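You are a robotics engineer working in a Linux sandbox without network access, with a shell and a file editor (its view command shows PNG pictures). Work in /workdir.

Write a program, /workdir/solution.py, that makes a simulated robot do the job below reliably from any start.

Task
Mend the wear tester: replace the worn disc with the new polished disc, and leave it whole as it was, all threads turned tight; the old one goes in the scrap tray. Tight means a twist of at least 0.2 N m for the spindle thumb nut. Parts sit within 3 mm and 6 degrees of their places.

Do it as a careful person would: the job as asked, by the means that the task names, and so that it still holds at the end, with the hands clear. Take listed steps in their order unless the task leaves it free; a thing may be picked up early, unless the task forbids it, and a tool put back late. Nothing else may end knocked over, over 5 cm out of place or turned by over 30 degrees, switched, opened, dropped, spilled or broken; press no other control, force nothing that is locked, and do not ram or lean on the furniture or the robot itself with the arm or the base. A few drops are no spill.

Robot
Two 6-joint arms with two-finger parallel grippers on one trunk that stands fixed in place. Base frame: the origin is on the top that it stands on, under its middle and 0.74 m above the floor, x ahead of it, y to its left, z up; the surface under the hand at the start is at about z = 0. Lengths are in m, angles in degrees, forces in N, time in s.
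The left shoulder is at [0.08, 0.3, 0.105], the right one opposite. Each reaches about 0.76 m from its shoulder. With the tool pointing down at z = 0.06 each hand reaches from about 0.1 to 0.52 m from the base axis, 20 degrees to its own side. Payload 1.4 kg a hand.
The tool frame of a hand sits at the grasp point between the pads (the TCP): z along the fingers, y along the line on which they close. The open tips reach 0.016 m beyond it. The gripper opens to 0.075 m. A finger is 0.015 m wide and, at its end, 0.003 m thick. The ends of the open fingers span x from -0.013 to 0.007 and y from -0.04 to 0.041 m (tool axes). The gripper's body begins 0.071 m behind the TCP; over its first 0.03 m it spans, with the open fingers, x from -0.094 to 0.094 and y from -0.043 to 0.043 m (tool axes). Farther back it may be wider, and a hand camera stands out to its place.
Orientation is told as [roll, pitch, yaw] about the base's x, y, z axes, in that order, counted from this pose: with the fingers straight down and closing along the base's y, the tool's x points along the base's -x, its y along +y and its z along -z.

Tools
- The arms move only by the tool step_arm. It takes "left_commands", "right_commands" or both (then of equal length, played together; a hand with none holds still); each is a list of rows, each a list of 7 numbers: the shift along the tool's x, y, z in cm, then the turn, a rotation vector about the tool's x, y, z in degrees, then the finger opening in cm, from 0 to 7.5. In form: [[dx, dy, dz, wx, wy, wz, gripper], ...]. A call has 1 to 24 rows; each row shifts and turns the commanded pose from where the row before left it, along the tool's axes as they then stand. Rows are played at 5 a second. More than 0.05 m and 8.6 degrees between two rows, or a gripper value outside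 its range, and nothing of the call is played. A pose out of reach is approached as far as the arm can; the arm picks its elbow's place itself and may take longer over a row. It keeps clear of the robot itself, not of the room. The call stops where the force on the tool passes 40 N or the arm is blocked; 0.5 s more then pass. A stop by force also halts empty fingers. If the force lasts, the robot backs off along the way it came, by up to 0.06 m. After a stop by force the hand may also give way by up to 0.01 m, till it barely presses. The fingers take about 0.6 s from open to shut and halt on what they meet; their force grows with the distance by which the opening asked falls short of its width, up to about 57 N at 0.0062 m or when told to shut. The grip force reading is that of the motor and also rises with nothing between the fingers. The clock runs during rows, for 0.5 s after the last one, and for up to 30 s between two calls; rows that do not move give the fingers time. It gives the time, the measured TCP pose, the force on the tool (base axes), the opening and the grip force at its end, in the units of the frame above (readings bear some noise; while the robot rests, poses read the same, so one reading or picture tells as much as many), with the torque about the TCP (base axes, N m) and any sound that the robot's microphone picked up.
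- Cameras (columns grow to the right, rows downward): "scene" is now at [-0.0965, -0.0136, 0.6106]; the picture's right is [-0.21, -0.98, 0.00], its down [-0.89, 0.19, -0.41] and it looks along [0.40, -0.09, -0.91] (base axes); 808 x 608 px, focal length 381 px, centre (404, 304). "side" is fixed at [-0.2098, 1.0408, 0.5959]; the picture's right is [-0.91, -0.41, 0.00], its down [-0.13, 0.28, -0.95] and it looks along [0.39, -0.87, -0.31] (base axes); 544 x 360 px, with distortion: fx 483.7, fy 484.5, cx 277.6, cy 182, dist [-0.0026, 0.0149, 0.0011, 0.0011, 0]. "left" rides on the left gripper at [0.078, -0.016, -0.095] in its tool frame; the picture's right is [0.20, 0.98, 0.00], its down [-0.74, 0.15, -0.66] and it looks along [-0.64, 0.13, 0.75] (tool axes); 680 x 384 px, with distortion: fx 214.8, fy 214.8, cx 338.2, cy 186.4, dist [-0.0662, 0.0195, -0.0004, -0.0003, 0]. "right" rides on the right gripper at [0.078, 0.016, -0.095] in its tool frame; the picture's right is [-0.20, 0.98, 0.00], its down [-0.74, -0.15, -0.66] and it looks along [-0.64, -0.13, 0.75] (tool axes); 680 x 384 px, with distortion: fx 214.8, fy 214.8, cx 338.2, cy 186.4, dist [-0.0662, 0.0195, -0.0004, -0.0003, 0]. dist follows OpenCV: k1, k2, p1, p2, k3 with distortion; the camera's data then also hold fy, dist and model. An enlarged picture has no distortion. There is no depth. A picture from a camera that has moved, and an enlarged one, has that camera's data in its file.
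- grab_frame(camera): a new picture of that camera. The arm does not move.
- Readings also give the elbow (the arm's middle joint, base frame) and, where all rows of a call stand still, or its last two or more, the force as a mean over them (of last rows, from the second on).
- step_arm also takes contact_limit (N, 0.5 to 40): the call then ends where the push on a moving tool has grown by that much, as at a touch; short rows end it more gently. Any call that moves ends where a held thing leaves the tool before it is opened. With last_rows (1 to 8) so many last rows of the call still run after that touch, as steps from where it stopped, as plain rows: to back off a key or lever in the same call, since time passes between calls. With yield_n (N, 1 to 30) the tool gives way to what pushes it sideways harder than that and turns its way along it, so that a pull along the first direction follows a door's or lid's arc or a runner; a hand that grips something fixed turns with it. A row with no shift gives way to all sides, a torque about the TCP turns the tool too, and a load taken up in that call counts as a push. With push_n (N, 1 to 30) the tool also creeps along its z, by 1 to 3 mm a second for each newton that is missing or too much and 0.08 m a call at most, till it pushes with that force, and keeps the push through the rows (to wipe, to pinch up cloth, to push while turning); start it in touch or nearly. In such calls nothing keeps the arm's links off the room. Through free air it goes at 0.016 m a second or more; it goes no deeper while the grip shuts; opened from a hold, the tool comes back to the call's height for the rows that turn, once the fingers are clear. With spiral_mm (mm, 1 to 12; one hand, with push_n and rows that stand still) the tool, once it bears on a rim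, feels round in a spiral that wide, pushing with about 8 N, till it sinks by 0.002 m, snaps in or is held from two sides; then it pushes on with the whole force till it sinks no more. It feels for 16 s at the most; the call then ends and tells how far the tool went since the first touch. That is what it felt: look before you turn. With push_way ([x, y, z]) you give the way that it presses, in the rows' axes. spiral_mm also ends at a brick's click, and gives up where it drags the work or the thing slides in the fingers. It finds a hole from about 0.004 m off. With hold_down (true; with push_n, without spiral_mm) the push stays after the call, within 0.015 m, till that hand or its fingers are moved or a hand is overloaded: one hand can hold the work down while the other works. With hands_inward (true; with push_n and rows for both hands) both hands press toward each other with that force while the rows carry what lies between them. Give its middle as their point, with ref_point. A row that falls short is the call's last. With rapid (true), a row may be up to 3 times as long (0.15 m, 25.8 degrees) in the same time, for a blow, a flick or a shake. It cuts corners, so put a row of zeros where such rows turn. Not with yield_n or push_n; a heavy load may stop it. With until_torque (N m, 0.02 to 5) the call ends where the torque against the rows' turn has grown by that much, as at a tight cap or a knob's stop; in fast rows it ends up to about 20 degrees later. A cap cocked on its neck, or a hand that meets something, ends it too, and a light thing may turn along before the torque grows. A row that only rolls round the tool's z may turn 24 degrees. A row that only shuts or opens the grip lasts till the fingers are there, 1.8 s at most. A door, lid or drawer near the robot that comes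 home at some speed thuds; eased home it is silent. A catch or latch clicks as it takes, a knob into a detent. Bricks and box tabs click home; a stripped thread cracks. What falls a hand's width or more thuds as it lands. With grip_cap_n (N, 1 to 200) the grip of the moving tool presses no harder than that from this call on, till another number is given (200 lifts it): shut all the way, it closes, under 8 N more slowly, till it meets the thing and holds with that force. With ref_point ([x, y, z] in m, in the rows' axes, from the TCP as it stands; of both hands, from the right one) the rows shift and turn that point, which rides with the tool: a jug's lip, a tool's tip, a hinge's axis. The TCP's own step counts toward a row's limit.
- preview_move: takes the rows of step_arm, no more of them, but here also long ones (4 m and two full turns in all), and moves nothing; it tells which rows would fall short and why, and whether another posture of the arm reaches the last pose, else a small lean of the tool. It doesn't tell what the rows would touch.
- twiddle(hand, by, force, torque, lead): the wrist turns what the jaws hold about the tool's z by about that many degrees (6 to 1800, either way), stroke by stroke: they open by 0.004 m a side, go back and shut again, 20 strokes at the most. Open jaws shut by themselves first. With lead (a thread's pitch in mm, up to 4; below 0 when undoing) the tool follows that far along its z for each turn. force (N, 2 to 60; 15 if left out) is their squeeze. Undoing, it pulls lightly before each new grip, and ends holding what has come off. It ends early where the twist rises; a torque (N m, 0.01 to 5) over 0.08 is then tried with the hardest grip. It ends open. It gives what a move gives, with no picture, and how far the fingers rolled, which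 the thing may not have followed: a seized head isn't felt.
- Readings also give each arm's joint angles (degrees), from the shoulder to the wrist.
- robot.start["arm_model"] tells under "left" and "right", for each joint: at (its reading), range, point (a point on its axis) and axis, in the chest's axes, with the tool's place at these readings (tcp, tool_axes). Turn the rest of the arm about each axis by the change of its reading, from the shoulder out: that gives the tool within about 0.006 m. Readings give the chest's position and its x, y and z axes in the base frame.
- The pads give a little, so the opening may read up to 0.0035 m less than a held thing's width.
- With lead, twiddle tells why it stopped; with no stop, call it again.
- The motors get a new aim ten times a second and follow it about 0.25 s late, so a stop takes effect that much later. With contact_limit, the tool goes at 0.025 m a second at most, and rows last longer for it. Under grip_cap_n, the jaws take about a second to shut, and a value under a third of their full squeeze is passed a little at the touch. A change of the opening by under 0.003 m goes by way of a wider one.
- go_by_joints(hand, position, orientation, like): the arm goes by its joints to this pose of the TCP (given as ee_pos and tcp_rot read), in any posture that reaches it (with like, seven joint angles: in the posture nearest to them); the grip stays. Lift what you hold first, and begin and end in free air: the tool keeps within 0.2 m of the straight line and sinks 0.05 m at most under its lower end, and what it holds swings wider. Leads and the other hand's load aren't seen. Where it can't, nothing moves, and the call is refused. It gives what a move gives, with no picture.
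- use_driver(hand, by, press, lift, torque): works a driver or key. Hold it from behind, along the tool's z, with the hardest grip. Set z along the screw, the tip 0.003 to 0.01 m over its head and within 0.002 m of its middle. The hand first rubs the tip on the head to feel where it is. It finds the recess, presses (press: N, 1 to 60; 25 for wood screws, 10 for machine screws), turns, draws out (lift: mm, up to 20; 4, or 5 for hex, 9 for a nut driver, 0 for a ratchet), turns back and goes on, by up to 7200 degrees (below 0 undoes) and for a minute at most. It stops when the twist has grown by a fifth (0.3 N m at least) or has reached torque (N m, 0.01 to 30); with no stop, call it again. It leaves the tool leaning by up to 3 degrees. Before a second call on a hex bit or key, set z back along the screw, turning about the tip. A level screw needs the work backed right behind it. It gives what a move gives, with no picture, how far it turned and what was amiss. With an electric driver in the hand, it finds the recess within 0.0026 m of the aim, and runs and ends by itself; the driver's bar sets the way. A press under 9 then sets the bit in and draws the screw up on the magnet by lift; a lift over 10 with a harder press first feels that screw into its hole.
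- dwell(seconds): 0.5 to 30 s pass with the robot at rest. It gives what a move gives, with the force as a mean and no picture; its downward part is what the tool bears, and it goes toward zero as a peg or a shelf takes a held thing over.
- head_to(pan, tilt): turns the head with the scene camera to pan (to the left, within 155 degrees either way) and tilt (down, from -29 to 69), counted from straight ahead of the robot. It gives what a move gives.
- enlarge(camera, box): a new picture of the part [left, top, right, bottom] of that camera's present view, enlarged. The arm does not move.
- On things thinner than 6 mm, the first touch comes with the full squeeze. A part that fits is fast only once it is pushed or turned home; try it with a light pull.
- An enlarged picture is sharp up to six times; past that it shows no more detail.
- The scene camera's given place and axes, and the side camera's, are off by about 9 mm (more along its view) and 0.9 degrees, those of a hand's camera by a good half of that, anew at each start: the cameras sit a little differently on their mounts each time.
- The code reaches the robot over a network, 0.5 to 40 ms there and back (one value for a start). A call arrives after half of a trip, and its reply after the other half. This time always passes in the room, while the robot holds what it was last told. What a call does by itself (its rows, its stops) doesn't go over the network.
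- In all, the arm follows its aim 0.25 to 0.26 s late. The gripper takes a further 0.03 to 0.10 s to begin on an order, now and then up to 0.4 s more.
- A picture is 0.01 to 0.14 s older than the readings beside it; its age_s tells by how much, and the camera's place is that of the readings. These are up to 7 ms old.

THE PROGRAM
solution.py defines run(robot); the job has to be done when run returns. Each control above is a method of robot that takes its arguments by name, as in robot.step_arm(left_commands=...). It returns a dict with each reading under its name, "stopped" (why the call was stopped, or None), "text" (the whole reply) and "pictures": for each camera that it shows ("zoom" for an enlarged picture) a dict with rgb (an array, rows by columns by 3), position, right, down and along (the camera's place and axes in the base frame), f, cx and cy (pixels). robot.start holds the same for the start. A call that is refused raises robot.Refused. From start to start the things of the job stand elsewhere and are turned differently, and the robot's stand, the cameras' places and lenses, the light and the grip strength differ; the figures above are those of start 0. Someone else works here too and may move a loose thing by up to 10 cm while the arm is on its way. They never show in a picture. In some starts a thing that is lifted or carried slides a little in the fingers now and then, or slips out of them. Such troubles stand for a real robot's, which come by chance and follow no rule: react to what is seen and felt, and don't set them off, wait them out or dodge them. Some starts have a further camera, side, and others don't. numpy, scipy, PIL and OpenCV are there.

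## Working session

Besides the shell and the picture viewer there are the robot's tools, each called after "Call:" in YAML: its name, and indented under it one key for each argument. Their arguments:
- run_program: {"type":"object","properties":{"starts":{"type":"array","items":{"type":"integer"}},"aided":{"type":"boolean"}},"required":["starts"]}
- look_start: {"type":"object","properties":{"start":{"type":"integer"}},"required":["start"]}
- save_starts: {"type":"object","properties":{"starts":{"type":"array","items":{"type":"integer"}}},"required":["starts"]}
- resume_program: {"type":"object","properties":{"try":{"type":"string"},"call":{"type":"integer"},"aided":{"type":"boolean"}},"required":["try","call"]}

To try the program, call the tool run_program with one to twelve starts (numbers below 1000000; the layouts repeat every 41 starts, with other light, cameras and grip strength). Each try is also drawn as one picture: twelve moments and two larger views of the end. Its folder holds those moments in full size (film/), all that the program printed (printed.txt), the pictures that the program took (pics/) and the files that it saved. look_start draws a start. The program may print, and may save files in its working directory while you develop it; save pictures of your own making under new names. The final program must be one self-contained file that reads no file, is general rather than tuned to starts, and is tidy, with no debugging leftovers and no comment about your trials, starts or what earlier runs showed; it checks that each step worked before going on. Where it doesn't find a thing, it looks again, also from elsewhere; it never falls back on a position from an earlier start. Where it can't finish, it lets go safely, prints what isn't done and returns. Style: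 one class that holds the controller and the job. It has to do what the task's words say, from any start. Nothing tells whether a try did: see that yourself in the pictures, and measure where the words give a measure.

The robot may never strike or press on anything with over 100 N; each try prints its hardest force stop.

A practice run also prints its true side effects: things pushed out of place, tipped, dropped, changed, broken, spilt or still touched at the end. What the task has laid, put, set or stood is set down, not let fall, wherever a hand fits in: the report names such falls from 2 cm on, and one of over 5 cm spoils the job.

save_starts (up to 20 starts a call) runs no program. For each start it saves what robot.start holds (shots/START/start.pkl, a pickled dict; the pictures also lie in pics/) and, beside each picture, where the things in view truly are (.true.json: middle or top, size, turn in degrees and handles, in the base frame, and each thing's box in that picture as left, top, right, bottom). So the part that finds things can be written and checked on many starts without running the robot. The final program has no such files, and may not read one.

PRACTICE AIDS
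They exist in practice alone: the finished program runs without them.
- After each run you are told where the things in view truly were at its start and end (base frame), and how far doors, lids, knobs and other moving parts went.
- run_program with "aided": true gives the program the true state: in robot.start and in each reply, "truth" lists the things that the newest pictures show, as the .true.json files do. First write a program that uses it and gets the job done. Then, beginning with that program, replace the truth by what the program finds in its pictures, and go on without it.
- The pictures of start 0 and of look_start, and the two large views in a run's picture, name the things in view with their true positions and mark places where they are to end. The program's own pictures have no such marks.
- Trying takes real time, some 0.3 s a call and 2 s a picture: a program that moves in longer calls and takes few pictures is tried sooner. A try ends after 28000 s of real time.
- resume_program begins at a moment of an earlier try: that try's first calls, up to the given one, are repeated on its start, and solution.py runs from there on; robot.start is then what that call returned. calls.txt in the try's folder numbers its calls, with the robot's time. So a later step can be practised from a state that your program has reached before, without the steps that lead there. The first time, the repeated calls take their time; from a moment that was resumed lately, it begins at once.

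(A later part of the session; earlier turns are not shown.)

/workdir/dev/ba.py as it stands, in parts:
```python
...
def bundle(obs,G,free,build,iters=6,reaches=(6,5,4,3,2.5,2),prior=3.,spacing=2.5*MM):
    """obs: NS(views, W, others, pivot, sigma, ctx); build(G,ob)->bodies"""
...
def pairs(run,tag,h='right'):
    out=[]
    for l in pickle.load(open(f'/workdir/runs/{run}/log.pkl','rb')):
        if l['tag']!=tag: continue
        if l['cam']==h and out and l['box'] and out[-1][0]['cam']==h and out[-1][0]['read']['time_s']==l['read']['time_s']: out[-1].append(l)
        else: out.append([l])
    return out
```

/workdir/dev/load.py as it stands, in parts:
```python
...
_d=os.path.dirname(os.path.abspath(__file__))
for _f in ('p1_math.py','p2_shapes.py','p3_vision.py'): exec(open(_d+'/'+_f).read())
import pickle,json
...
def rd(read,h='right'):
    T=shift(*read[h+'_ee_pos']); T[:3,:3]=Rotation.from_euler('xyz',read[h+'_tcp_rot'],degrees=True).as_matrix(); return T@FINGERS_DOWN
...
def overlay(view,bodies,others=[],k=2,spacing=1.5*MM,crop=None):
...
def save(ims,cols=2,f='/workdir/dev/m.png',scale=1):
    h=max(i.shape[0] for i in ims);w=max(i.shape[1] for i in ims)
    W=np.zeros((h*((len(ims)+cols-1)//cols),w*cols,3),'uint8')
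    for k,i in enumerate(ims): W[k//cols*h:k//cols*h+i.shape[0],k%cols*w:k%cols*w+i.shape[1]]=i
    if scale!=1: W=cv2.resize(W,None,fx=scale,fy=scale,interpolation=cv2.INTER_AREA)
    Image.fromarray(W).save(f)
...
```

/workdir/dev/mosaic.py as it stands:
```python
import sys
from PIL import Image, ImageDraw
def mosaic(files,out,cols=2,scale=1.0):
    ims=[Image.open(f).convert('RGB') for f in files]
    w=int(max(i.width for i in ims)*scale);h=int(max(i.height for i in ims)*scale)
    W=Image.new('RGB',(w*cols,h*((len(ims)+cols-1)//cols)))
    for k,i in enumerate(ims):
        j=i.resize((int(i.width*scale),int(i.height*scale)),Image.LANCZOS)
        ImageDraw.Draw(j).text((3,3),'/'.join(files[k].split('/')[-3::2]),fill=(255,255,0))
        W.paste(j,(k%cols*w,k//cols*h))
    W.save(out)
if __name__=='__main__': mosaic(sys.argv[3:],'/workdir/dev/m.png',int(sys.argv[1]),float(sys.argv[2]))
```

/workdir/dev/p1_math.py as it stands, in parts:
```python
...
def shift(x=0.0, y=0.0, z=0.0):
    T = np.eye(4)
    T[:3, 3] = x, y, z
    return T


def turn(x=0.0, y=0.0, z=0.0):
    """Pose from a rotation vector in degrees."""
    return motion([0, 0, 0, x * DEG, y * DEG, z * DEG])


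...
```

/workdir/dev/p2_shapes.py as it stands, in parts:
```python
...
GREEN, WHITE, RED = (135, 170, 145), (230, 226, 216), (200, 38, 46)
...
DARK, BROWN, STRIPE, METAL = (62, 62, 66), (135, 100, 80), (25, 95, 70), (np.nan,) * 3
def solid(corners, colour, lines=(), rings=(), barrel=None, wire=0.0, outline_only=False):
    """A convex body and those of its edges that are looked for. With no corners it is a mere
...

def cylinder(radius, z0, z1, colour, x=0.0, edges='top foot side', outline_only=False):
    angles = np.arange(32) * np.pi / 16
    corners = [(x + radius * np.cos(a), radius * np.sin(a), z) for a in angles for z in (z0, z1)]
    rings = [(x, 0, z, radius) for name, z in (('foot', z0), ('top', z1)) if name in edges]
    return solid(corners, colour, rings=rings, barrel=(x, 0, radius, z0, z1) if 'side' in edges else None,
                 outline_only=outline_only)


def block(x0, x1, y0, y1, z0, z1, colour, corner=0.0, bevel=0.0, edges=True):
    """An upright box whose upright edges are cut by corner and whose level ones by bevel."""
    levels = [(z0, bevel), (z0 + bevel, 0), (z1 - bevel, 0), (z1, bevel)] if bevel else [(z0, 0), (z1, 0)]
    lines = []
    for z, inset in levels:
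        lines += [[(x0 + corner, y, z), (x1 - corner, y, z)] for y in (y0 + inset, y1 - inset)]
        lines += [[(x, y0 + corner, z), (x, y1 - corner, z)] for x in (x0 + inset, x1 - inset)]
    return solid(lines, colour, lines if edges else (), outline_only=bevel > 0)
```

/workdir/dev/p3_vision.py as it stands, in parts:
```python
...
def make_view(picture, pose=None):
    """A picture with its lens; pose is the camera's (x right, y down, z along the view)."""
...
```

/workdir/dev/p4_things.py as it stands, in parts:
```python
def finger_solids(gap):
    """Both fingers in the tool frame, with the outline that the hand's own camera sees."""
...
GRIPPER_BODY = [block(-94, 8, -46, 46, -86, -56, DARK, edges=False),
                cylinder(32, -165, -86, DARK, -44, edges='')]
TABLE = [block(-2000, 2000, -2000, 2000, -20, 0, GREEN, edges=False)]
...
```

View /workdir/start0/pics/000_scene.png

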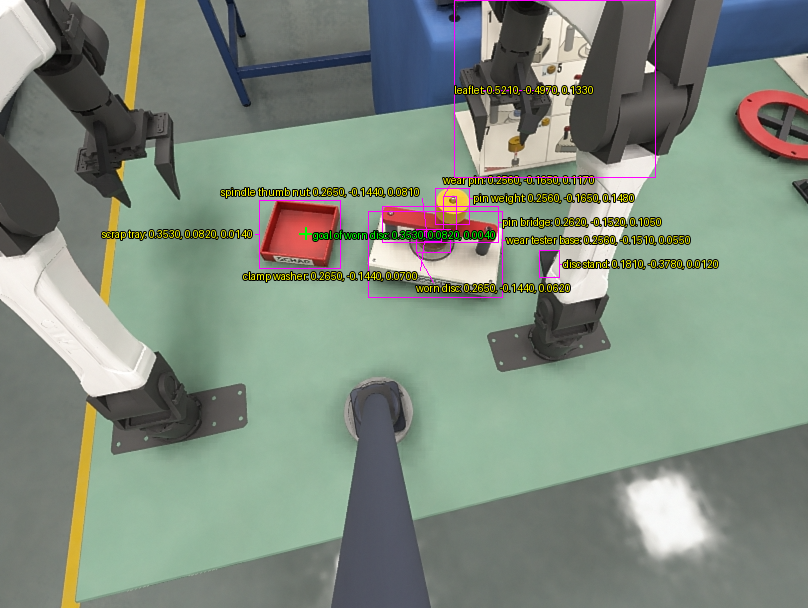

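```bash
cd /workdir; cat dev/mo.py dev/e3.py dev/mk.sh; cat dev/t4.py; python3 dev/geo.py | cut -c1-110; ls runs/007_start9 runs/007_start9/pics | head -80
```

```text
import pickle
class Mo:
    def __init__(s,robot):
        s.robot=robot; s.r=robot.start; s.log=[]
        s.kin={h:Kin(robot.start['arm_model'][h],np.array(robot.start['chest position'])) for h in('left','right')}
        s.cmd={h:s.pose(h) for h in s.kin}; s.grip={h:7.5 for h in s.kin}
        s.T={t['name']:t for t in robot.start.get('truth',[])}
    def pose(s,h='right'): return np.array(s.r[h+'_ee_pos']),rpy2R(s.r[h+'_tcp_rot'])
    def upd(s,r):
        if 'right_ee_pos' in r: s.r=r
        for t in r.get('truth',[]): s.T[t['name']]=t
        return r
    def rows(s,h,p,R,step=0.02,ang=6):
        p0,R0=s.cmd[h]; w=logR(R0.T@R)
        n=int(max(1,np.ceil(np.linalg.norm(p-p0)/step),np.ceil(np.degrees(np.linalg.norm(w))/ang)))
        out=[]
        for i in range(n):
            Ri=R0@rv(w*i/n)
            out.append([float(x) for x in np.r_[Ri.T@(p-p0)/n*100,np.degrees(w)/n,s.grip[h]]])
        return out
    def go(s,p,R=None,h='right',step=0.02,ang=6,hold=0,tag='',**k):
        p=np.array(p,float); R=s.cmd[h][1] if R is None else R
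        rows=s.rows(h,p,R,step,ang)+[[0,0,0,0,0,0,s.grip[h]]]*hold
        for i in range(0,len(rows),24):
            r=s.upd(s.robot.step_arm(**{h+'_commands':rows[i:i+24]},**k))
            if r['stopped']: break
        s.cmd[h]=(p,R); pm,Rm=s.pose(h)
        ex={k:v for k,v in r.items() if not k.startswith(('left_','right_','chest','head','time','text','truth','pictures','stopped','right joints','left joints'))}
        print(tag,'t',r['time_s'],'p',pm,'err mm',np.round((pm-p)*1e3,1),'deg',np.round(np.degrees(logR(Rm@R.T)),1),'F',r[h+'_force'],r.get(h+'_mean force',''),'gap',r[h+'_finger_gap'],r[h+'_grasp_force'],r['stopped'] or '',ex or '')
        return r
    def shot(s,cam='right',box=None,tag=''):
        r=s.upd(s.robot.grab_frame(camera=cam) if box is None else s.robot.enlarge(camera=cam,box=[int(b) for b in box]))
        pic=r['pictures'][cam if box is None else 'zoom']
        s.log.append(dict(tag=tag,cam=cam,box=box,pic=pic,read={k:v for k,v in s.r.items() if k not in('pictures','text','truth','arm_model')},T=dict(s.T)))
        return pic
    def dump(s): pickle.dump(s.log,open('log.pkl','wb'))
def tool(az,lean,spin=0): return Rz(az)@Ry(-lean)@DOWN@Rz(spin)
def azim(p,h='right'): return np.degrees(np.arctan2(p[1]-(-.3 if h=='right' else .3),p[0]-.06))
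def pbox(pic,P,w):
    d=np.array(P)-pic['position']; z=d@pic['along']; H,W=pic['rgb'].shape[:2]
    u=pic['cx']+pic['f']*(d@pic['right'])/z; v=pic['cy']+pic['f']*(d@pic['down'])/z
    h=w*H/W; u=np.clip(u,w/2,W-w/2); v=np.clip(v,h/2,H-h/2)
    return [u-w/2,v-h/2,u+w/2,v+h/2]
import io,contextlib
def run(robot):
  m=Mo(robot); sp=np.array(m.T['worn disc']['centre']); az=azim(sp)
  with contextlib.redirect_stdout(io.StringIO()):
    sc=m.shot('scene'); 
    for w in (140,): m.shot('scene',pbox(sc,sp+[0,0,.01],w),tag='tester')
    m.shot('scene',pbox(sc,m.T['scrap tray']['centre'],100),tag='tray')
    m.shot('scene',pbox(sc,m.T['disc stand']['centre'],90),tag='stand')
    m.go([0.3,-0.3,0.2],tool(0,20))
    for g in (7.5,3):
        m.grip['right']=g; m.go(m.cmd['right'][0],hold=3); m.shot(box=[190,130,520,317],tag='g')
    m.grip['right']=7.5
    for n in ('disc stand',):
        c=np.array(m.T[n]['centre']); a=azim(c); e=np.array([np.cos(np.radians(a)),np.sin(np.radians(a)),0])
        for back,z,lean in((.03,.12,0),(.02,.06,0),(.06,.05,20)):
            m.go(c*[1,1,0]-back*e+[0,0,z],tool(a,lean),hold=2); p=m.shot(tag='stand'); m.shot(box=pbox(p,c,200),tag='stand')
        m.go(c*[1,1,0]-0.05*e+[0,0,.21],tool(a,20))
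    e=np.array([np.cos(np.radians(az)),np.sin(np.radians(az)),0])
    for back,z,lean,spin in((.08,.23,20,0),(0,.22,20,0),(-.03,.21,15,0),(0,.22,20,50),(0,.22,20,-50),(0.12,.22,20,0),(.12,.15,0,0),(.09,.14,25,0),(.11,.14,0,40),(.11,.14,0,-40),(.12,.14,30,0),(.13,.08,25,0)):
        m.go(sp*[1,1,0]-back*e+[0,0,z],Rz(spin)@tool(az,lean),hold=2); p=m.shot(tag='tester'); m.shot(box=pbox(p,sp+[0,0,.02],330),tag='tester')
    m.shot(box=pbox(p,sp+[0,0,.05],170),tag='tester')
    m.go(sp*[1,1,0]-.12*e+[0,0,.23],tool(az,20))
    c=np.array(m.T['scrap tray']['centre']); a=azim(c); e=np.array([np.cos(np.radians(a)),np.sin(np.radians(a)),0])
    for back,z,lean in((.1,.22,25),(.04,.12,25)):
        m.go(c*[1,1,0]-back*e+[0,0,z],tool(a,lean),hold=2); p=m.shot(tag='tray'); m.shot(box=pbox(p,c,250),tag='tray')
  m.dump()
#!/bin/bash
cd /workdir; (sed '/^if __name__/,$d' dev/kin.py; cat dev/mo.py; cat "$@") > solution.py
from ba import *
from geo import S
def mount(h):
    s=1 if h=='right' else -1
    T=shift(.078,.016*s,-.095); T[:3,:3]=Rotation.from_matrix(np.array([[-.2048*s,.9788,0],[-.7394,-.1543*s,-.6554],[-.6414,-.1346*s,.7553]]).T).as_matrix(); return T
G=dict(ax=3,az=16,bx=3,by=2.2,bz=15.5,cx=-6,cz=15,dx=3,dy=7.3,dz=-10,ex=2,ey=25,ez=-47,fx=2,fy=25,fz=-59,px=-52,pz=-44,rx=3,rz=-61)
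def build(G,ob):
    g=NS(**G); out=[]
    for s in(-1,1):
        V=lambda L:[(x,s*(ob.ctx*500+y),z) for x,y,z in L]
        A,B,C,D,E,F,P=(g.ax,0,g.az),(g.bx,g.by,g.bz),(g.cx,0,g.cz),(g.dx,g.dy,g.dz),(g.ex,g.ey,g.ez),(g.fx,g.fy,g.fz),(g.px,0,g.pz)
        M=tuple(np.array(C)+(np.array(P)-C)*0.42)
        out+=[solid(V([A,B,C,D,M,(g.dx,0,g.dz)]),DARK,[V([B,D]),V([A,C]),V([C,M])]),solid(V([D,M,(g.dx,0,g.dz),E,F,P,(g.fx,0,g.fz),(g.px,0,g.fz)]),DARK,[V([D,E]),V([E,F]),V([M,P])])]
    out+=[solid([(x,y,z) for x in(-40,g.rx) for y in(-ob.ctx*500-25,-ob.ctx*500+35) for z in(g.rz,g.rz-7)],DARK),block(-90,0,-45,45,-100,-68,DARK,edges=False)]
    return out+[block(-2000,2000,-2000,2000,300,320,(160,170,160),edges=False),block(-400,-380,-2000,2000,-2000,300,(160,170,160),edges=False)]
if __name__=='__main__':
  obs=[]
  for run in ('006_start8','007_start9','007_start36','007_start24'):
    for l in pickle.load(open(f'/workdir/runs/{run}/log.pkl','rb')):
        if l['tag']=='g' and l['box'] and l['read']['right_finger_gap']>.028 and l['box'][0]==190:
            obs.append(NS(views=[make_view(l['pic'],mount('right'))],W=np.eye(4),others=[],pivot=np.eye(4),sigma=[.004]*3+[.006]*3,search=.01,ctx=l['read']['right_finger_gap']))
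  st=[]
  for s in S:
    d=pickle.load(open(f'/workdir/shots/{s}/start.pkl','rb'))
    for h in('right','left'): st.append(NS(views=[make_view(d['pictures'][h],mount(h))],W=np.eye(4),others=[],pivot=np.eye(4),sigma=[.004]*3+[.006]*3,search=.01,ctx=.075,h=h))
  for o in obs+st[:12]: 
      pass
  G=bundle(obs+st[:10],G,list(G),build,8,(10,8,6,5,4,3,2),prior=2,spacing=1.5*MM); pickle.dump(G,open('GF.pkl','wb'))
  print([round(float(o.share),2) for o in obs])
  D=[]
  for o in obs+st:
      r=fit_shapes(o.views,[(build(G,o),np.eye(4))],[],np.eye(4),[.004]*3+[.01]*3,.01,1.5*MM); D.append(np.r_[r.d*[1e3,1e3,1e3,57.3,57.3,57.3],r.share])
  D=np.array(D); print(np.round(D[:len(obs)],2)); D=D[len(obs):]
  for k in(0,1): print(np.round(D[k::2].mean(0),2),np.round(D[k::2].std(0),2),D[k::2,-1].min())
  save([overlay(o.views[-1],[(build(G,o),o.W)],o.others,k=1) for o in (obs[0],obs[3],st[0],st[1])])
0 spindle R 0.258 L 0.489 az 37 relyaw -61| new R 0.144 | tray R 0.481 L 0.365 [0.3936, -0.2967, 0.1251] [-0.0
1 spindle R 0.341 L 0.462 az 40 relyaw 5| new R 0.368 | tray R 0.436 L 0.258 [0.3986, -0.2973, 0.1269] [-0.085
2 spindle R 0.318 L 0.515 az 31 relyaw -30| new R 0.256 | tray R 0.551 L 0.328 [0.3979, -0.2967, 0.122] [-0.06
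3 spindle R 0.347 L 0.496 az 34 relyaw -32| new R 0.478 | tray R 0.463 L 0.281 [0.3967, -0.2967, 0.122] [-0.08
4 spindle R 0.315 L 0.385 az 55 relyaw -83| new R 0.304 | tray R 0.554 L 0.301 [0.3965, -0.2968, 0.1222] [-0.0
5 spindle R 0.307 L 0.409 az 51 relyaw -83| new R 0.164 | tray R 0.643 L 0.311 [0.3969, -0.297, 0.1224] [-0.08
6 spindle R 0.344 L 0.517 az 31 relyaw -16| new R 0.117 | tray R 0.492 L 0.247 [0.3965, -0.2969, 0.1217] [-0.0
7 spindle R 0.342 L 0.353 az 59 relyaw -118| new R 0.167 | tray R 0.606 L 0.319 [0.3934, -0.2968, 0.1238] [-0.
8 spindle R 0.339 L 0.485 az 36 relyaw -60| new R 0.213 | tray R 0.480 L 0.292 [0.3937, -0.2967, 0.126] [-0.08
9 spindle R 0.288 L 0.441 az 46 relyaw 1| new R 0.279 | tray R 0.543 L 0.306 [0.3946, -0.2964, 0.1233] [-0.083
10 spindle R 0.347 L 0.486 az 36 relyaw -17| new R 0.277 | tray R 0.570 L 0.355 [0.3961, -0.2966, 0.1217] [-0.
11 spindle R 0.240 L 0.501 az 35 relyaw -49| new R 0.184 | tray R 0.483 L 0.348 [0.3049, -0.2965, 0.1274] [-0.
12 spindle R 0.341 L 0.390 az 52 relyaw -59| new R 0.174 | tray R 0.471 L 0.151 [0.3049, -0.297, 0.1227] [-0.0
13 spindle R 0.242 L 0.504 az 34 relyaw -80| new R 0.142 | tray R 0.484 L 0.235 [0.3866, -0.2211, 0.122] [-0.0
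15 spindle R 0.340 L 0.448 az 42 relyaw -55| new R 0.153 | tray R 0.492 L 0.252 [0.3004, -0.2974, 0.1264] [-0.
16 spindle R 0.370 L 0.338 az 59 relyaw -47| new R 0.278 | tray R 0.562 L 0.405 [0.3966, -0.2971, 0.1218] [-0.
17 spindle R 0.253 L 0.440 az 49 relyaw -67| new R 0.162 | tray R 0.529 L 0.384 [0.3976, -0.2967, 0.1224] [-0.
18 spindle R 0.304 L 0.474 az 39 relyaw -21| new R 0.371 | tray R 0.428 L 0.246 [0.3963, -0.297, 0.1218] [-8.3
19 spindle R 0.299 L 0.469 az 40 relyaw 1| new R 0.313 | tray R 0.572 L 0.458 [0.3958, -0.2966, 0.1223] [-0.08
20 spindle R 0.341 L 0.319 az 66 relyaw -44| new R 0.247 | tray R 0.633 L 0.289 [0.3963, -0.2967, 0.1222] [-0.
21 spindle R 0.305 L 0.491 az 35 relyaw -49| new R 0.311 | tray R 0.513 L 0.338 [0.3959, -0.2964, 0.1227] [-0.
22 spindle R 0.233 L 0.419 az 58 relyaw -47| new R 0.255 | tray R 0.551 L 0.468 [0.3977, -0.2971, 0.1221] [-0.
23 spindle R 0.376 L 0.479 az 37 relyaw -27| new R 0.170 | tray R 0.540 L 0.290 [0.3925, -0.2965, 0.1237] [-0.
24 spindle R 0.298 L 0.460 az 42 relyaw -33| new R 0.201 | tray R 0.529 L 0.311 [0.3961, -0.2964, 0.1224] [-0.
25 spindle R 0.334 L 0.400 az 51 relyaw -49| new R 0.319 | tray R 0.659 L 0.415 [0.3972, -0.2969, 0.1222] [-0.
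26 spindle R 0.359 L 0.433 az 44 relyaw -67| new R 0.217 | tray R 0.578 L 0.235 [0.3971, -0.2965, 0.1223] [-0.
27 spindle R 0.275 L 0.449 az 45 relyaw -28| new R 0.180 | tray R 0.497 L 0.317 [0.3979, -0.2962, 0.1284] [-0.
28 spindle R 0.277 L 0.552 az 23 relyaw 22| new R 0.450 | tray R 0.443 L 0.272 [0.3965, -0.2971, 0.1247] [-0.0
29 spindle R 0.302 L 0.544 az 25 relyaw 65| new R 0.491 | tray R 0.443 L 0.265 [0.3966, -0.2968, 0.1223] [-0.0
30 spindle R 0.298 L 0.420 az 50 relyaw -79| new R 0.229 | tray R 0.464 L 0.191 [0.3046, -0.2971, 0.1262] [-0.
31 spindle R 0.344 L 0.402 az 50 relyaw -33| new R 0.161 | tray R 0.518 L 0.234 [0.3872, -0.2211, 0.1232] [-0.
32 spindle R 0.346 L 0.476 az 38 relyaw -28| new R 0.367 | tray R 0.381 L 0.261 [0.3963, -0.297, 0.1218] [-0.0
33 spindle R 0.332 L 0.485 az 36 relyaw -79| new R 0.209 | tray R 0.503 L 0.330 [0.3948, -0.2965, 0.1269] [-0.
34 spindle R 0.241 L 0.463 az 45 relyaw 7| new R 0.166 | tray R 0.499 L 0.295 [0.3974, -0.2967, 0.1217] [-0.08
35 spindle R 0.240 L 0.482 az 40 relyaw -10| new R 0.197 | tray R 0.537 L 0.469 [0.3864, -0.2201, 0.1219] [-0.
36 spindle R 0.286 L 0.449 az 44 relyaw -11| new R 0.250 | tray R 0.502 L 0.319 [0.3933, -0.2966, 0.1238] [-0.
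37 spindle R 0.313 L 0.363 az 60 relyaw -4| new R 0.234 | tray R 0.527 L 0.194 [0.3958, -0.2966, 0.1219] [-0.0
38 spindle R 0.323 L 0.373 az 57 relyaw -64| new R 0.237 | tray R 0.626 L 0.448 [0.398, -0.2969, 0.1217] [-0.0
39 spindle R 0.293 L 0.356 az 65 relyaw -62| new R 0.132 | tray R 0.506 L 0.348 [0.3968, -0.2973, 0.1238] [-0.
wear tester base [ 0.01  -0.005  0.22   0.124  0.109  0.     0.109  0.   ] [0.0005 0.0004 0.     0.     0.    
pin bridge [ 0.008 -0.     0.188  0.028  0.024  0.093  0.117  0.   ] [0.0004 0.0004 0.     0.     0.     0.   
wear pin [ 0.023 -0.     0.024  0.021  0.102  0.066  0.168  0.   ] [0.0004 0.0004 0.     0.     0.     0.     
pin weight [ 0.023 -0.     0.048  0.048  0.024  0.136  0.16   0.   ] [0.0004 0.0004 0.     0.     0.     0.   
clamp washer [0.    0.    0.028 0.028 0.008 0.066 0.074 0.   ] [0. 0. 0. 0. 0. 0. 0. 0.]
spindle thumb nut [-0.    -0.     0.027  0.027  0.015  0.074  0.089  0.   ] [0.0001 0.0002 0.     0.     0.   
runs/007_start9:
calls.txt
film
film.png
log.pkl
pics
printed.txt
solution.py

runs/007_start9/pics:
000_left.json
000_left.png
000_right.json
000_right.png
000_scene.json
000_scene.png
000_side.json
000_side.png
001_scene.json
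001_scene.png
002_zoom.json
002_zoom.png
003_zoom.json
003_zoom.png
004_zoom.json
004_zoom.png
007_zoom.json
007_zoom.png
010_zoom.json
010_zoom.png
012_right.json
012_right.png
013_zoom.json
013_zoom.png
015_right.json
015_right.png
016_zoom.json
016_zoom.png
019_right.json
019_right.png
020_zoom.json
020_zoom.png
024_right.json
024_right.png
025_zoom.json
025_zoom.png
027_right.json
027_right.png
028_zoom.json
028_zoom.png
030_right.json
030_right.png
031_zoom.json
031_zoom.png
034_right.json
034_right.png
035_zoom.json
035_zoom.png
037_right.json
037_right.png
038_zoom.json
038_zoom.png
041_right.json
041_right.png
042_zoom.json
042_zoom.png
044_right.json
044_right.png
045_zoom.json
045_zoom.png
047_right.json
047_right.png
048_zoom.json
048_zoom.png
051_right.json
051_right.png
052_zoom.json
052_zoom.png
054_right.json
054_right.png
```

```bash
cd /workdir; python3 dev/mosaic.py 3 0.75 runs/007_start9/pics/{012_right,016_zoom,020_zoom,024_right,028_zoom,042_zoom,045_zoom,047_right,054_right}.png; ls runs/007_start9/pics | tail -22; cat runs/007_start9/calls.txt | head -8
```

```text
054_right.json
054_right.png
055_zoom.json
055_zoom.png
058_right.json
058_right.png
059_zoom.json
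059_zoom.png
061_right.json
061_right.png
062_zoom.json
062_zoom.png
063_zoom.json
063_zoom.png
067_right.json
067_right.png
068_zoom.json
068_zoom.png
070_right.json
070_right.png
071_zoom.json
071_zoom.png
1 0.1 s grab_frame
2 0.1 s enlarge
3 0.1 s enlarge
4 0.1 s enlarge
5 2.0 s step_arm
6 3.4 s step_arm
7 3.4 s enlarge
8 5.1 s step_arm
```

View /workdir/dev/m.png

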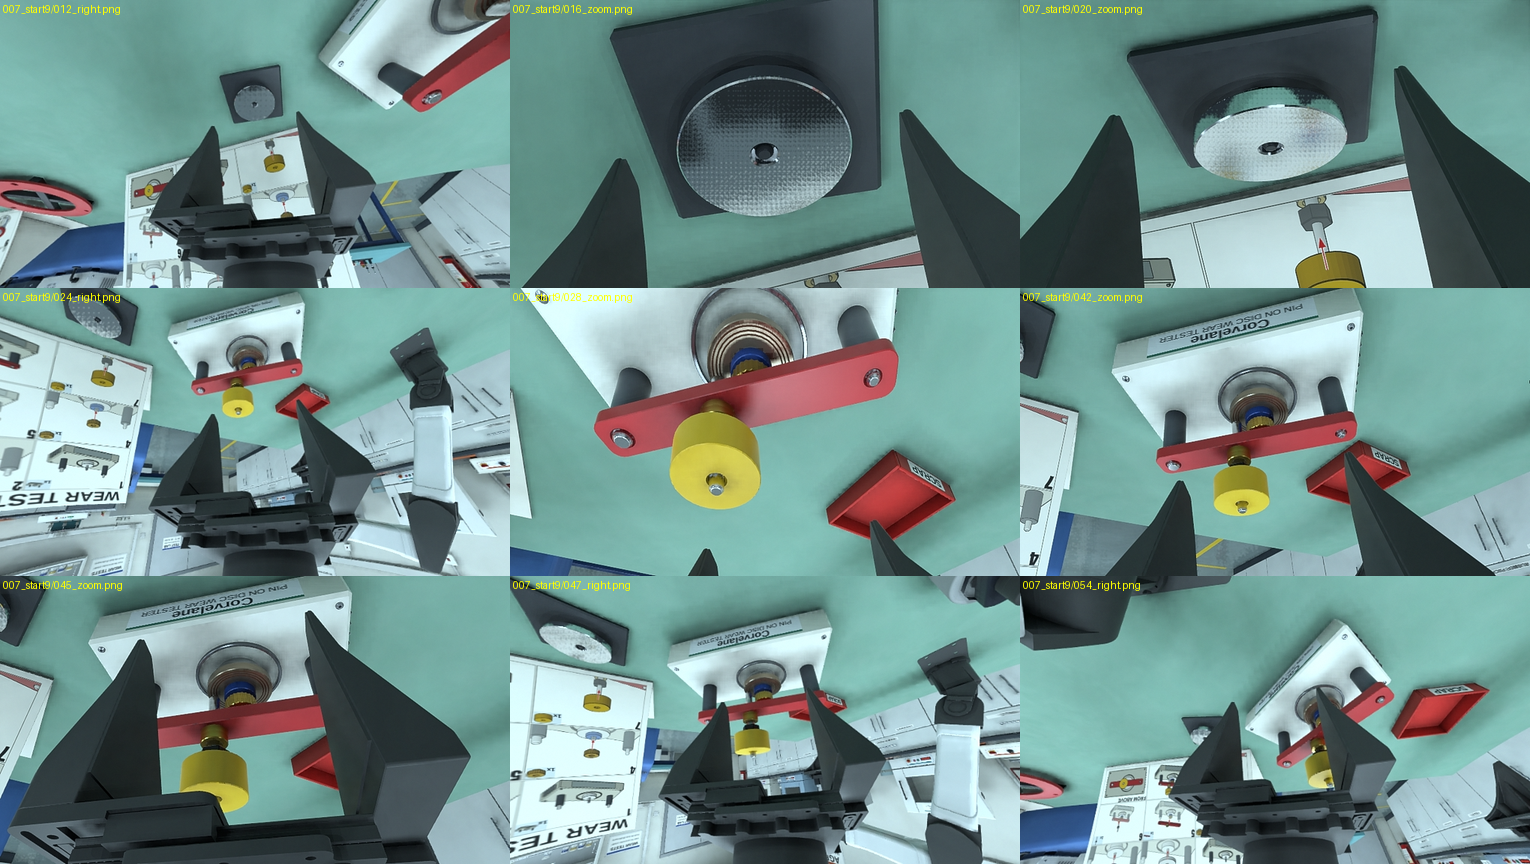

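```bash
cd /workdir; cat dev/ba.py; python3 - <<'E'
import pickle,json
d=pickle.load(open('shots/0/start.pkl','rb'))
print(d['arm_model']['right']['range'], [k for k in d])
print({k:v for k,v in d['pictures']['scene'].items() if k!='rgb'})
L=pickle.load(open('runs/007_start9/log.pkl','rb'))
print([(i,l['tag'],l['cam'][0],l['box'] is not None) for i,l in enumerate(L) if l['tag'] in('stand','tray')])
for n in('disc stand','scrap tray','scrap tray floor','polished disc','leaflet'): print(L[-1]['T'][n])
E
python3 dev/mosaic.py 3 0.72 runs/007_start9/pics/{003_zoom,004_zoom,071_zoom}.png runs/007_start24/pics/{016_zoom,020_zoom,063_zoom}.png
```

```text
from load import *
def bundle(obs,G,free,build,iters=6,reaches=(6,5,4,3,2.5,2),prior=3.,spacing=2.5*MM):
    """obs: NS(views, W, others, pivot, sigma, ctx); build(G,ob)->bodies"""
    G=dict(G); G0=dict(G); n=len(free)
    for it in range(iters):
        H=np.eye(n)/prior**2; g=np.array([(G0[k]-G[k])/prior**2 for k in free]); tot=[0,0]; cache={}
        def B(key,Gv,ob):
            ck=(key,getattr(ob,'ctx',None))
            if ck not in cache: cache[ck]=build(Gv,ob)
            return [(cache[ck],ob.W)]
        for ob in obs:
            b=B(None,G,ob)
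            r=fit_shapes(ob.views,b,ob.others,ob.pivot,ob.sigma,ob.search if it<2 else 0.0)
            ob.W=r.motion@ob.W; ob.share=r.share; b=B(None,G,ob)
            if r.share<0.3: continue
            rows=[];offs=[];ws=[]
            for v in ob.views:
                e=visible_edges(v,b,ob.others,spacing)
                if len(e.points)<10: continue
                sc=max(v.f[0]/np.median(np.linalg.norm(e.points-v.pose[:3,3],axis=1))*.55*MM,1)
                reach=reaches[min(it,len(reaches)-1)]*sc
                o,s=match_edges(v,e,reach)
                J=np.einsum('ni,nij->nj',e.normal,pixel_jacobian(v,e.points,ob.pivot)); JG=np.zeros((len(o),n)); N=len(contours(b,v.pose[:3,3],spacing)[0])
                for j,k in enumerate(free):
                    P=contours(B(k,{**G,k:G[k]+1e-3},ob),v.pose[:3,3],spacing)[0]
                    if len(P)==N: JG[:,j]=np.sum(e.normal*(project(v,P[e.index])-e.pixels),1)/1e-3
                rows.append(np.c_[J,JG]);offs.append(o);ws.append(s/(1+(o/(0.35*reach))**2))
                tot[0]+=((s>0)&(abs(o)<1)).sum();tot[1]+=len(o)
            if not rows: continue
            A=np.vstack(rows);o=np.concatenate(offs);w=np.concatenate(ws)
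            M=A.T@(w[:,None]*A);v_=A.T@(w*o);M[:6,:6]+=np.diag(1/np.square(ob.sigma));K=M[6:,:6]@np.linalg.inv(M[:6,:6])
            H+=M[6:,6:]-K@M[:6,6:];g+=v_[6:]-K@v_[:6]
        d=np.linalg.solve(H,g)
        for k,x in zip(free,d): G[k]+=x
        print(it,'inl %.3f'%(tot[0]/tot[1]),'step %.2f'%abs(d).max(),flush=True)
    print({k:round(float(G[k]),2) for k in free}); print('sd',dict(zip(free,np.round(np.sqrt(np.diag(np.linalg.inv(H))),2).tolist())))
    return G
TABLE=[block(-2000,2000,-2000,2000,-20,0,GREEN,edges=False)]
def fingers(gap):
    out=[]
    for s in(-1,1):
        V=lambda L:[(x,s*(gap*500+y),z) for x,y,z in L]
        out+=[solid(V([(6,-3,20),(6,5,20),(-12,-3,20),(-12,5,20),(6,-3,-8),(6,11,-8),(-30,-3,-8),(-30,11,-8)]),DARK),
              solid(V([(6,-3,-8),(6,11,-8),(-30,-3,-8),(-30,11,-8),(5,30,-45),(5,30,-65),(5,-3,-65),(-70,-3,-65),(-70,30,-65)]),DARK)]
    return out+[block(-90,5,-45,45,-100,-56,DARK,edges=False)]
def pairs(run,tag,h='right'):
    out=[]
    for l in pickle.load(open(f'/workdir/runs/{run}/log.pkl','rb')):
        if l['tag']!=tag: continue
        if l['cam']==h and out and l['box'] and out[-1][0]['cam']==h and out[-1][0]['read']['time_s']==l['read']['time_s']: out[-1].append(l)
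        else: out.append([l])
    return out
[[-148.0, 173.0], [-88.0, 118.0], [0.0, 0.0], [2.0, 175.0], [-88.0, 88.0], [2.0, 178.0], [-118.0, 118.0]] ['stopped', 'text', 'time_s', 'left_ee_pos', 'left_tcp_rot', 'left_force', 'left_ft_torque', 'left_finger_gap', 'left_grasp_force', 'left_joint angles', 'left_elbow', 'right_ee_pos', 'right_tcp_rot', 'right_force', 'right_ft_torque', 'right_finger_gap', 'right_grasp_force', 'right_joint angles', 'right_elbow', 'chest position', 'chest axes', 'head pan, tilt', 'pictures', 'arm_model']
{'position': array([-0.0965, -0.0136,  0.6106]), 'right': array([-0.2104, -0.9776,  0.    ]), 'down': array([-0.8915,  0.1918, -0.4105]), 'along': array([ 0.4013, -0.0864, -0.9119]), 'f': 381.3, 'cx': 404.0, 'cy': 304.0, 'age_s': 0.044}
[(2, 'tray', 's', True), (3, 'stand', 's', True), (6, 'stand', 'r', False), (7, 'stand', 'r', True), (8, 'stand', 'r', False), (9, 'stand', 'r', True), (10, 'stand', 'r', False), (11, 'stand', 'r', True), (37, 'tray', 'r', False), (38, 'tray', 'r', True), (39, 'tray', 'r', False), (40, 'tray', 'r', True)]
{'name': 'disc stand', 'centre': [0.338, -0.317, 0.012], 'size': [0.084, 0.084, 0.024], 'yaw': -95.0, 'tilt': 0, 'foot_top_z': [0.0, 0.024]}
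{'name': 'scrap tray', 'centre': [0.336, 0.168, 0.014], 'size': [0.12, 0.12, 0.028], 'yaw': -88.0, 'tilt': 0, 'foot_top_z': [0.0, 0.028]}
{'name': 'scrap tray floor', 'top': [0.336, 0.168, 0.004], 'size': [0.108, 0.108], 'yaw': -88.0}
{'name': 'polished disc', 'centre': [0.338, -0.317, 0.02], 'size': [0.058, 0.058, 0.008], 'yaw': -95.0, 'tilt': 0, 'foot_top_z': [0.016, 0.024]}
{'name': 'leaflet', 'centre': [0.525, -0.438, 0.133], 'size': [0.42, 0.193, 0.265], 'yaw': -85.0, 'tilt': 0, 'foot_top_z': [0.0, 0.265]}Traceback (most recent call last):
  File "/workdir/dev/mosaic.py", line 12, in <module>
    if __name__=='__main__': mosaic(sys.argv[3:],'/workdir/dev/m.png',int(sys.argv[1]),float(sys.argv[2]))
                             ~~~~~~^^^^^^^^^^^^^^^^^^^^^^^^^^^^^^^^^^^^^^^^^^^^^^^^^^^^^^^^^^^^^^^^^^^^^^^
  File "/workdir/dev/mosaic.py", line 4, in mosaic
    ims=[Image.open(f).convert('RGB') for f in files]
         ~~~~~~~~~~^^^
    fp = builtins.open(filename, "rb")
FileNotFoundError: [Errno 2] No such file or directory: 'runs/007_start24/pics/020_zoom.png'
```

View /workdir/dev/m.png

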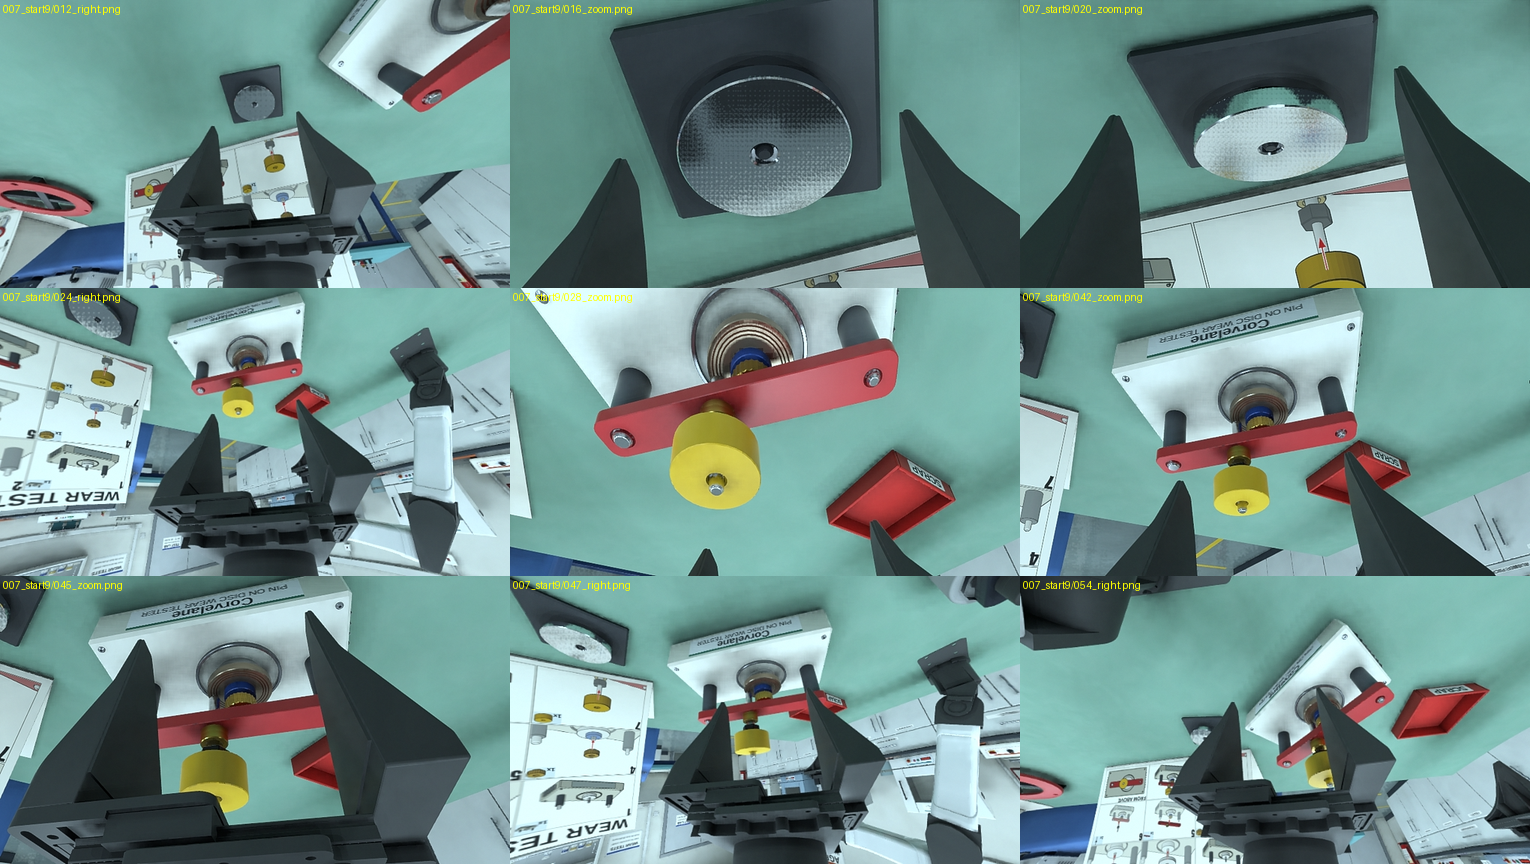

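```bash
cd /workdir/dev; cat > t7.py <<'E'
from ba import *
exec(open('p4_things.py').read())
def mk(tag,name,runs=('007_start9','007_start24','007_start36')):
    obs=[]
    for run in runs:
        for p in pairs(run,tag):
            l=p[-1]; t=l['T'][name]; W=shift(*t['centre'][:2])@turn(z=t['yaw'])
            oth=[(TABLE,np.eye(4))]
            if l['cam']=='right': oth+=[(finger_solids(l['read']['right_finger_gap'])+GRIPPER_BODY,rd(l['read']))]
            obs.append(NS(views=[make_view(l['pic'])],W=W,others=oth,pivot=W.copy(),sigma=[.012]*3+[.06]*3,search=.03,cam=l['cam']))
    return obs
def stand(G,ob):
    g=NS(**G); return [block(-42,42,-42,42,0,g.h,DARK,g.c,g.b),cylinder(g.r,g.h,16,DARK,edges='foot side'),cylinder(g.R,g.z0,g.z1,METAL)]
def tray(G,ob):
    g=NS(**G); o,i,h=g.o,g.i,g.h
    return [block(-o,o,-o,o,0,4,RED,edges=False)]+[block(*b,0,h,RED) for b in((-o,o,-o,-i),(-o,o,i,o),(-o,-i,-o,o),(i,o,-o,o))]
so=mk('stand','disc stand'); G=dict(h=5,c=2,b=.8,r=24,R=29,z0=16,z1=24)
G=bundle([o for o in so if o.cam=='right'],G,list(G),stand,6,spacing=1.5*MM); print([round(float(getattr(o,'share',0)),2) for o in so])
to=mk('tray','scrap tray'); G2=dict(o=60,i=55,h=28)
G2=bundle(to,G2,['i','h'],tray,4); print([round(float(o.share),2) for o in to])
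so=[o for o in so if o.cam=='right']
save([overlay(o.views[0],[(stand(G,o),o.W)],o.others,k=1) for o in (so[1],so[2],so[4],so[8])]+[overlay(o.views[0],[(tray(G2,o),o.W)],o.others,k=1)[:384,:680] for o in to[1:3]])
E
python3 t7.py
```

```text
0 inl 0.632 step 4.31
1 inl 0.839 step 0.66
2 inl 0.885 step 0.16
3 inl 0.892 step 0.18
4 inl 0.899 step 0.14
5 inl 0.902 step 0.11
{'h': 0.0, 'c': 2.0, 'b': 0.0, 'r': 21.59, 'R': 28.57, 'z0': 13.47, 'z1': 20.56}
sd {'h': 0.03, 'c': 3.0, 'b': 0.01, 'r': 0.13, 'R': 0.02, 'z0': 0.06, 'z1': 0.04}
[0.0, 0.93, 0.8, 0.81, 0.0, 0.98, 0.98, 0.94, 0.0, 0.93, 0.85, 0.82]
0 inl 0.499 step 1.33
1 inl 0.753 step 0.92
2 inl 0.814 step 0.22
3 inl 0.827 step 0.19
{'i': 56.26, 'h': 25.35}
sd {'i': 0.02, 'h': 0.09}
[0.74, 0.92, 0.73, 0.85, 0.88, 0.86, 0.86, 0.93, 0.98]
```

View /workdir/dev/m.png

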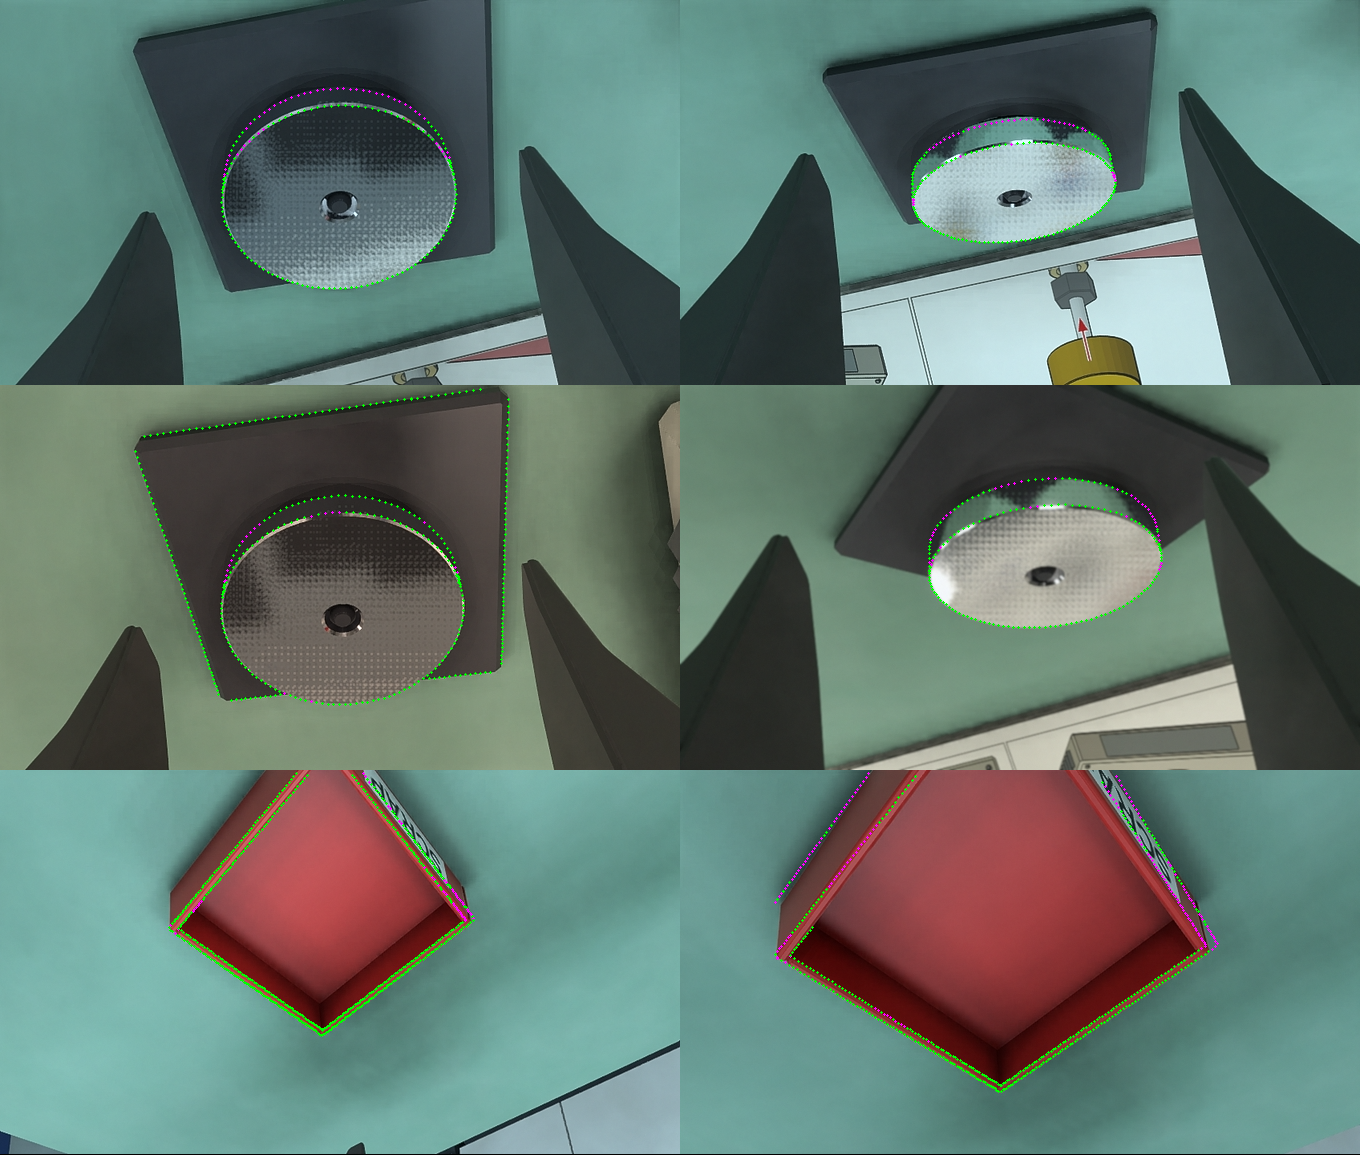

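```bash
cd /workdir/dev; python3 - <<'E'
s=open('p2_shapes.py').read()
a=s.index('def cylinder'); b=s.index('def block')
s=s[:a]+'''def cylinder(radius, z0, z1, colour, x=0.0, edges='top foot side', bevel=0.0, outline_only=False):
    """An upright cylinder; its rims are taken at the middle of their bevel."""
    rim, foot, top = radius - bevel / 2, z0 + bevel / 2, z1 - bevel / 2
    corners = [(x + rim * np.cos(a), rim * np.sin(a), z) for a in np.arange(32) * np.pi / 16 for z in (foot, top)]
    rings = [(x, 0, z, rim) for name, z in (('foot', foot), ('top', top)) if name in edges]
    barrel = (x, 0, radius, z0 + bevel, z1 - bevel) if 'side' in edges else None
    return solid(corners, colour, rings=rings, barrel=barrel, outline_only=outline_only)


'''+s[b:]
open('p2_shapes.py','w').write(s)
s=open('t7.py').read()
s=s[:s.index('def stand')]+'''
def stand(G,ob):
    g=NS(**G); return [block(-g.w,g.w,-g.w,g.w,g.f,g.h,DARK,1.5,.7),cylinder(20,g.h,16,DARK,edges=''),cylinder(29,16,24,METAL,bevel=g.b),solid([],METAL,rings=[(0,0,24,g.hole)])]
def tray(G,ob):
    g=NS(**G); o,i,h=g.o,g.i,g.h
    return [block(-o,o,-o,o,0,h,RED,1.5,g.b)]
so=[o for o in mk('stand','disc stand') if o.cam=='right']; G=dict(h=4,f=0,w=42,b=.8,hole=5.5)
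G=bundle(so,G,['h','w','b','hole'],stand,7,spacing=1.5*MM); print([round(float(getattr(o,'share',0)),2) for o in so])
to=mk('tray','scrap tray'); G2=dict(o=60,i=55,h=28,b=.8)
G2=bundle(to,G2,['b','h'],tray,4); print([round(float(o.share),2) for o in to])
save([overlay(o.views[0],[(stand(G,o),o.W)],o.others,k=1) for o in (so[1],so[2],so[8])]+[overlay(o.views[0],[(tray(G2,o),o.W)],o.others,k=1)[:384,:680] for o in to[2:3]],scale=.9)
'''
open('t7.py','w').write(s)
E
python3 t7.py | grep -v inl
```

```text
{'h': 4.09, 'w': 42.63, 'b': 0.2, 'hole': 4.59}
sd {'h': 0.05, 'w': 0.04, 'b': 0.05, 'hole': 0.04}
[0.92, 0.88, 0.88, 0.91, 0.88, 0.81, 0.82, 0.72, 0.74]
{'b': 0.0, 'h': 25.49}
sd {'b': 0.04, 'h': 1.11}
[0.98, 0.98, 0.79, 0.98, 0.94, 1.0, 0.98, 0.99, 0.99]
```

```bash
cd /workdir/dev; sed -i "s/cylinder(29,16,24,METAL,bevel=g.b),solid(\[\],METAL,rings=\[(0,0,24,g.hole)\])/cylinder(g.R,g.z0,g.z1,METAL,bevel=g.b),solid([],METAL,rings=[(0,0,g.z1,g.hole)])/; s/G=dict(h=4,f=0,w=42,b=.8,hole=5.5)/G=dict(h=4,f=0,w=42,b=.8,hole=5.5,R=29,z0=16,z1=24)/; s/\['h','w','b','hole'\]/['h','R','z0','z1','b','hole']/; s/\['b','h'\],tray,4/['h'],tray,3/" t7.py; python3 t7.py | grep -v inl
```

```text
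{'h': 1.66, 'R': 28.38, 'z0': 14.56, 'z1': 21.05, 'b': -0.32, 'hole': 4.32}
sd {'h': 0.03, 'R': 0.03, 'z0': 0.07, 'z1': 0.05, 'b': 0.06, 'hole': 0.03}
[0.91, 0.93, 0.77, 0.9, 0.88, 0.92, 0.85, 0.77, 0.69]
{'h': 27.63}
sd {'h': 1.09}
[0.99, 0.99, 1.0, 0.82, 0.96, 0.91, 0.98, 0.97, 0.91]
```

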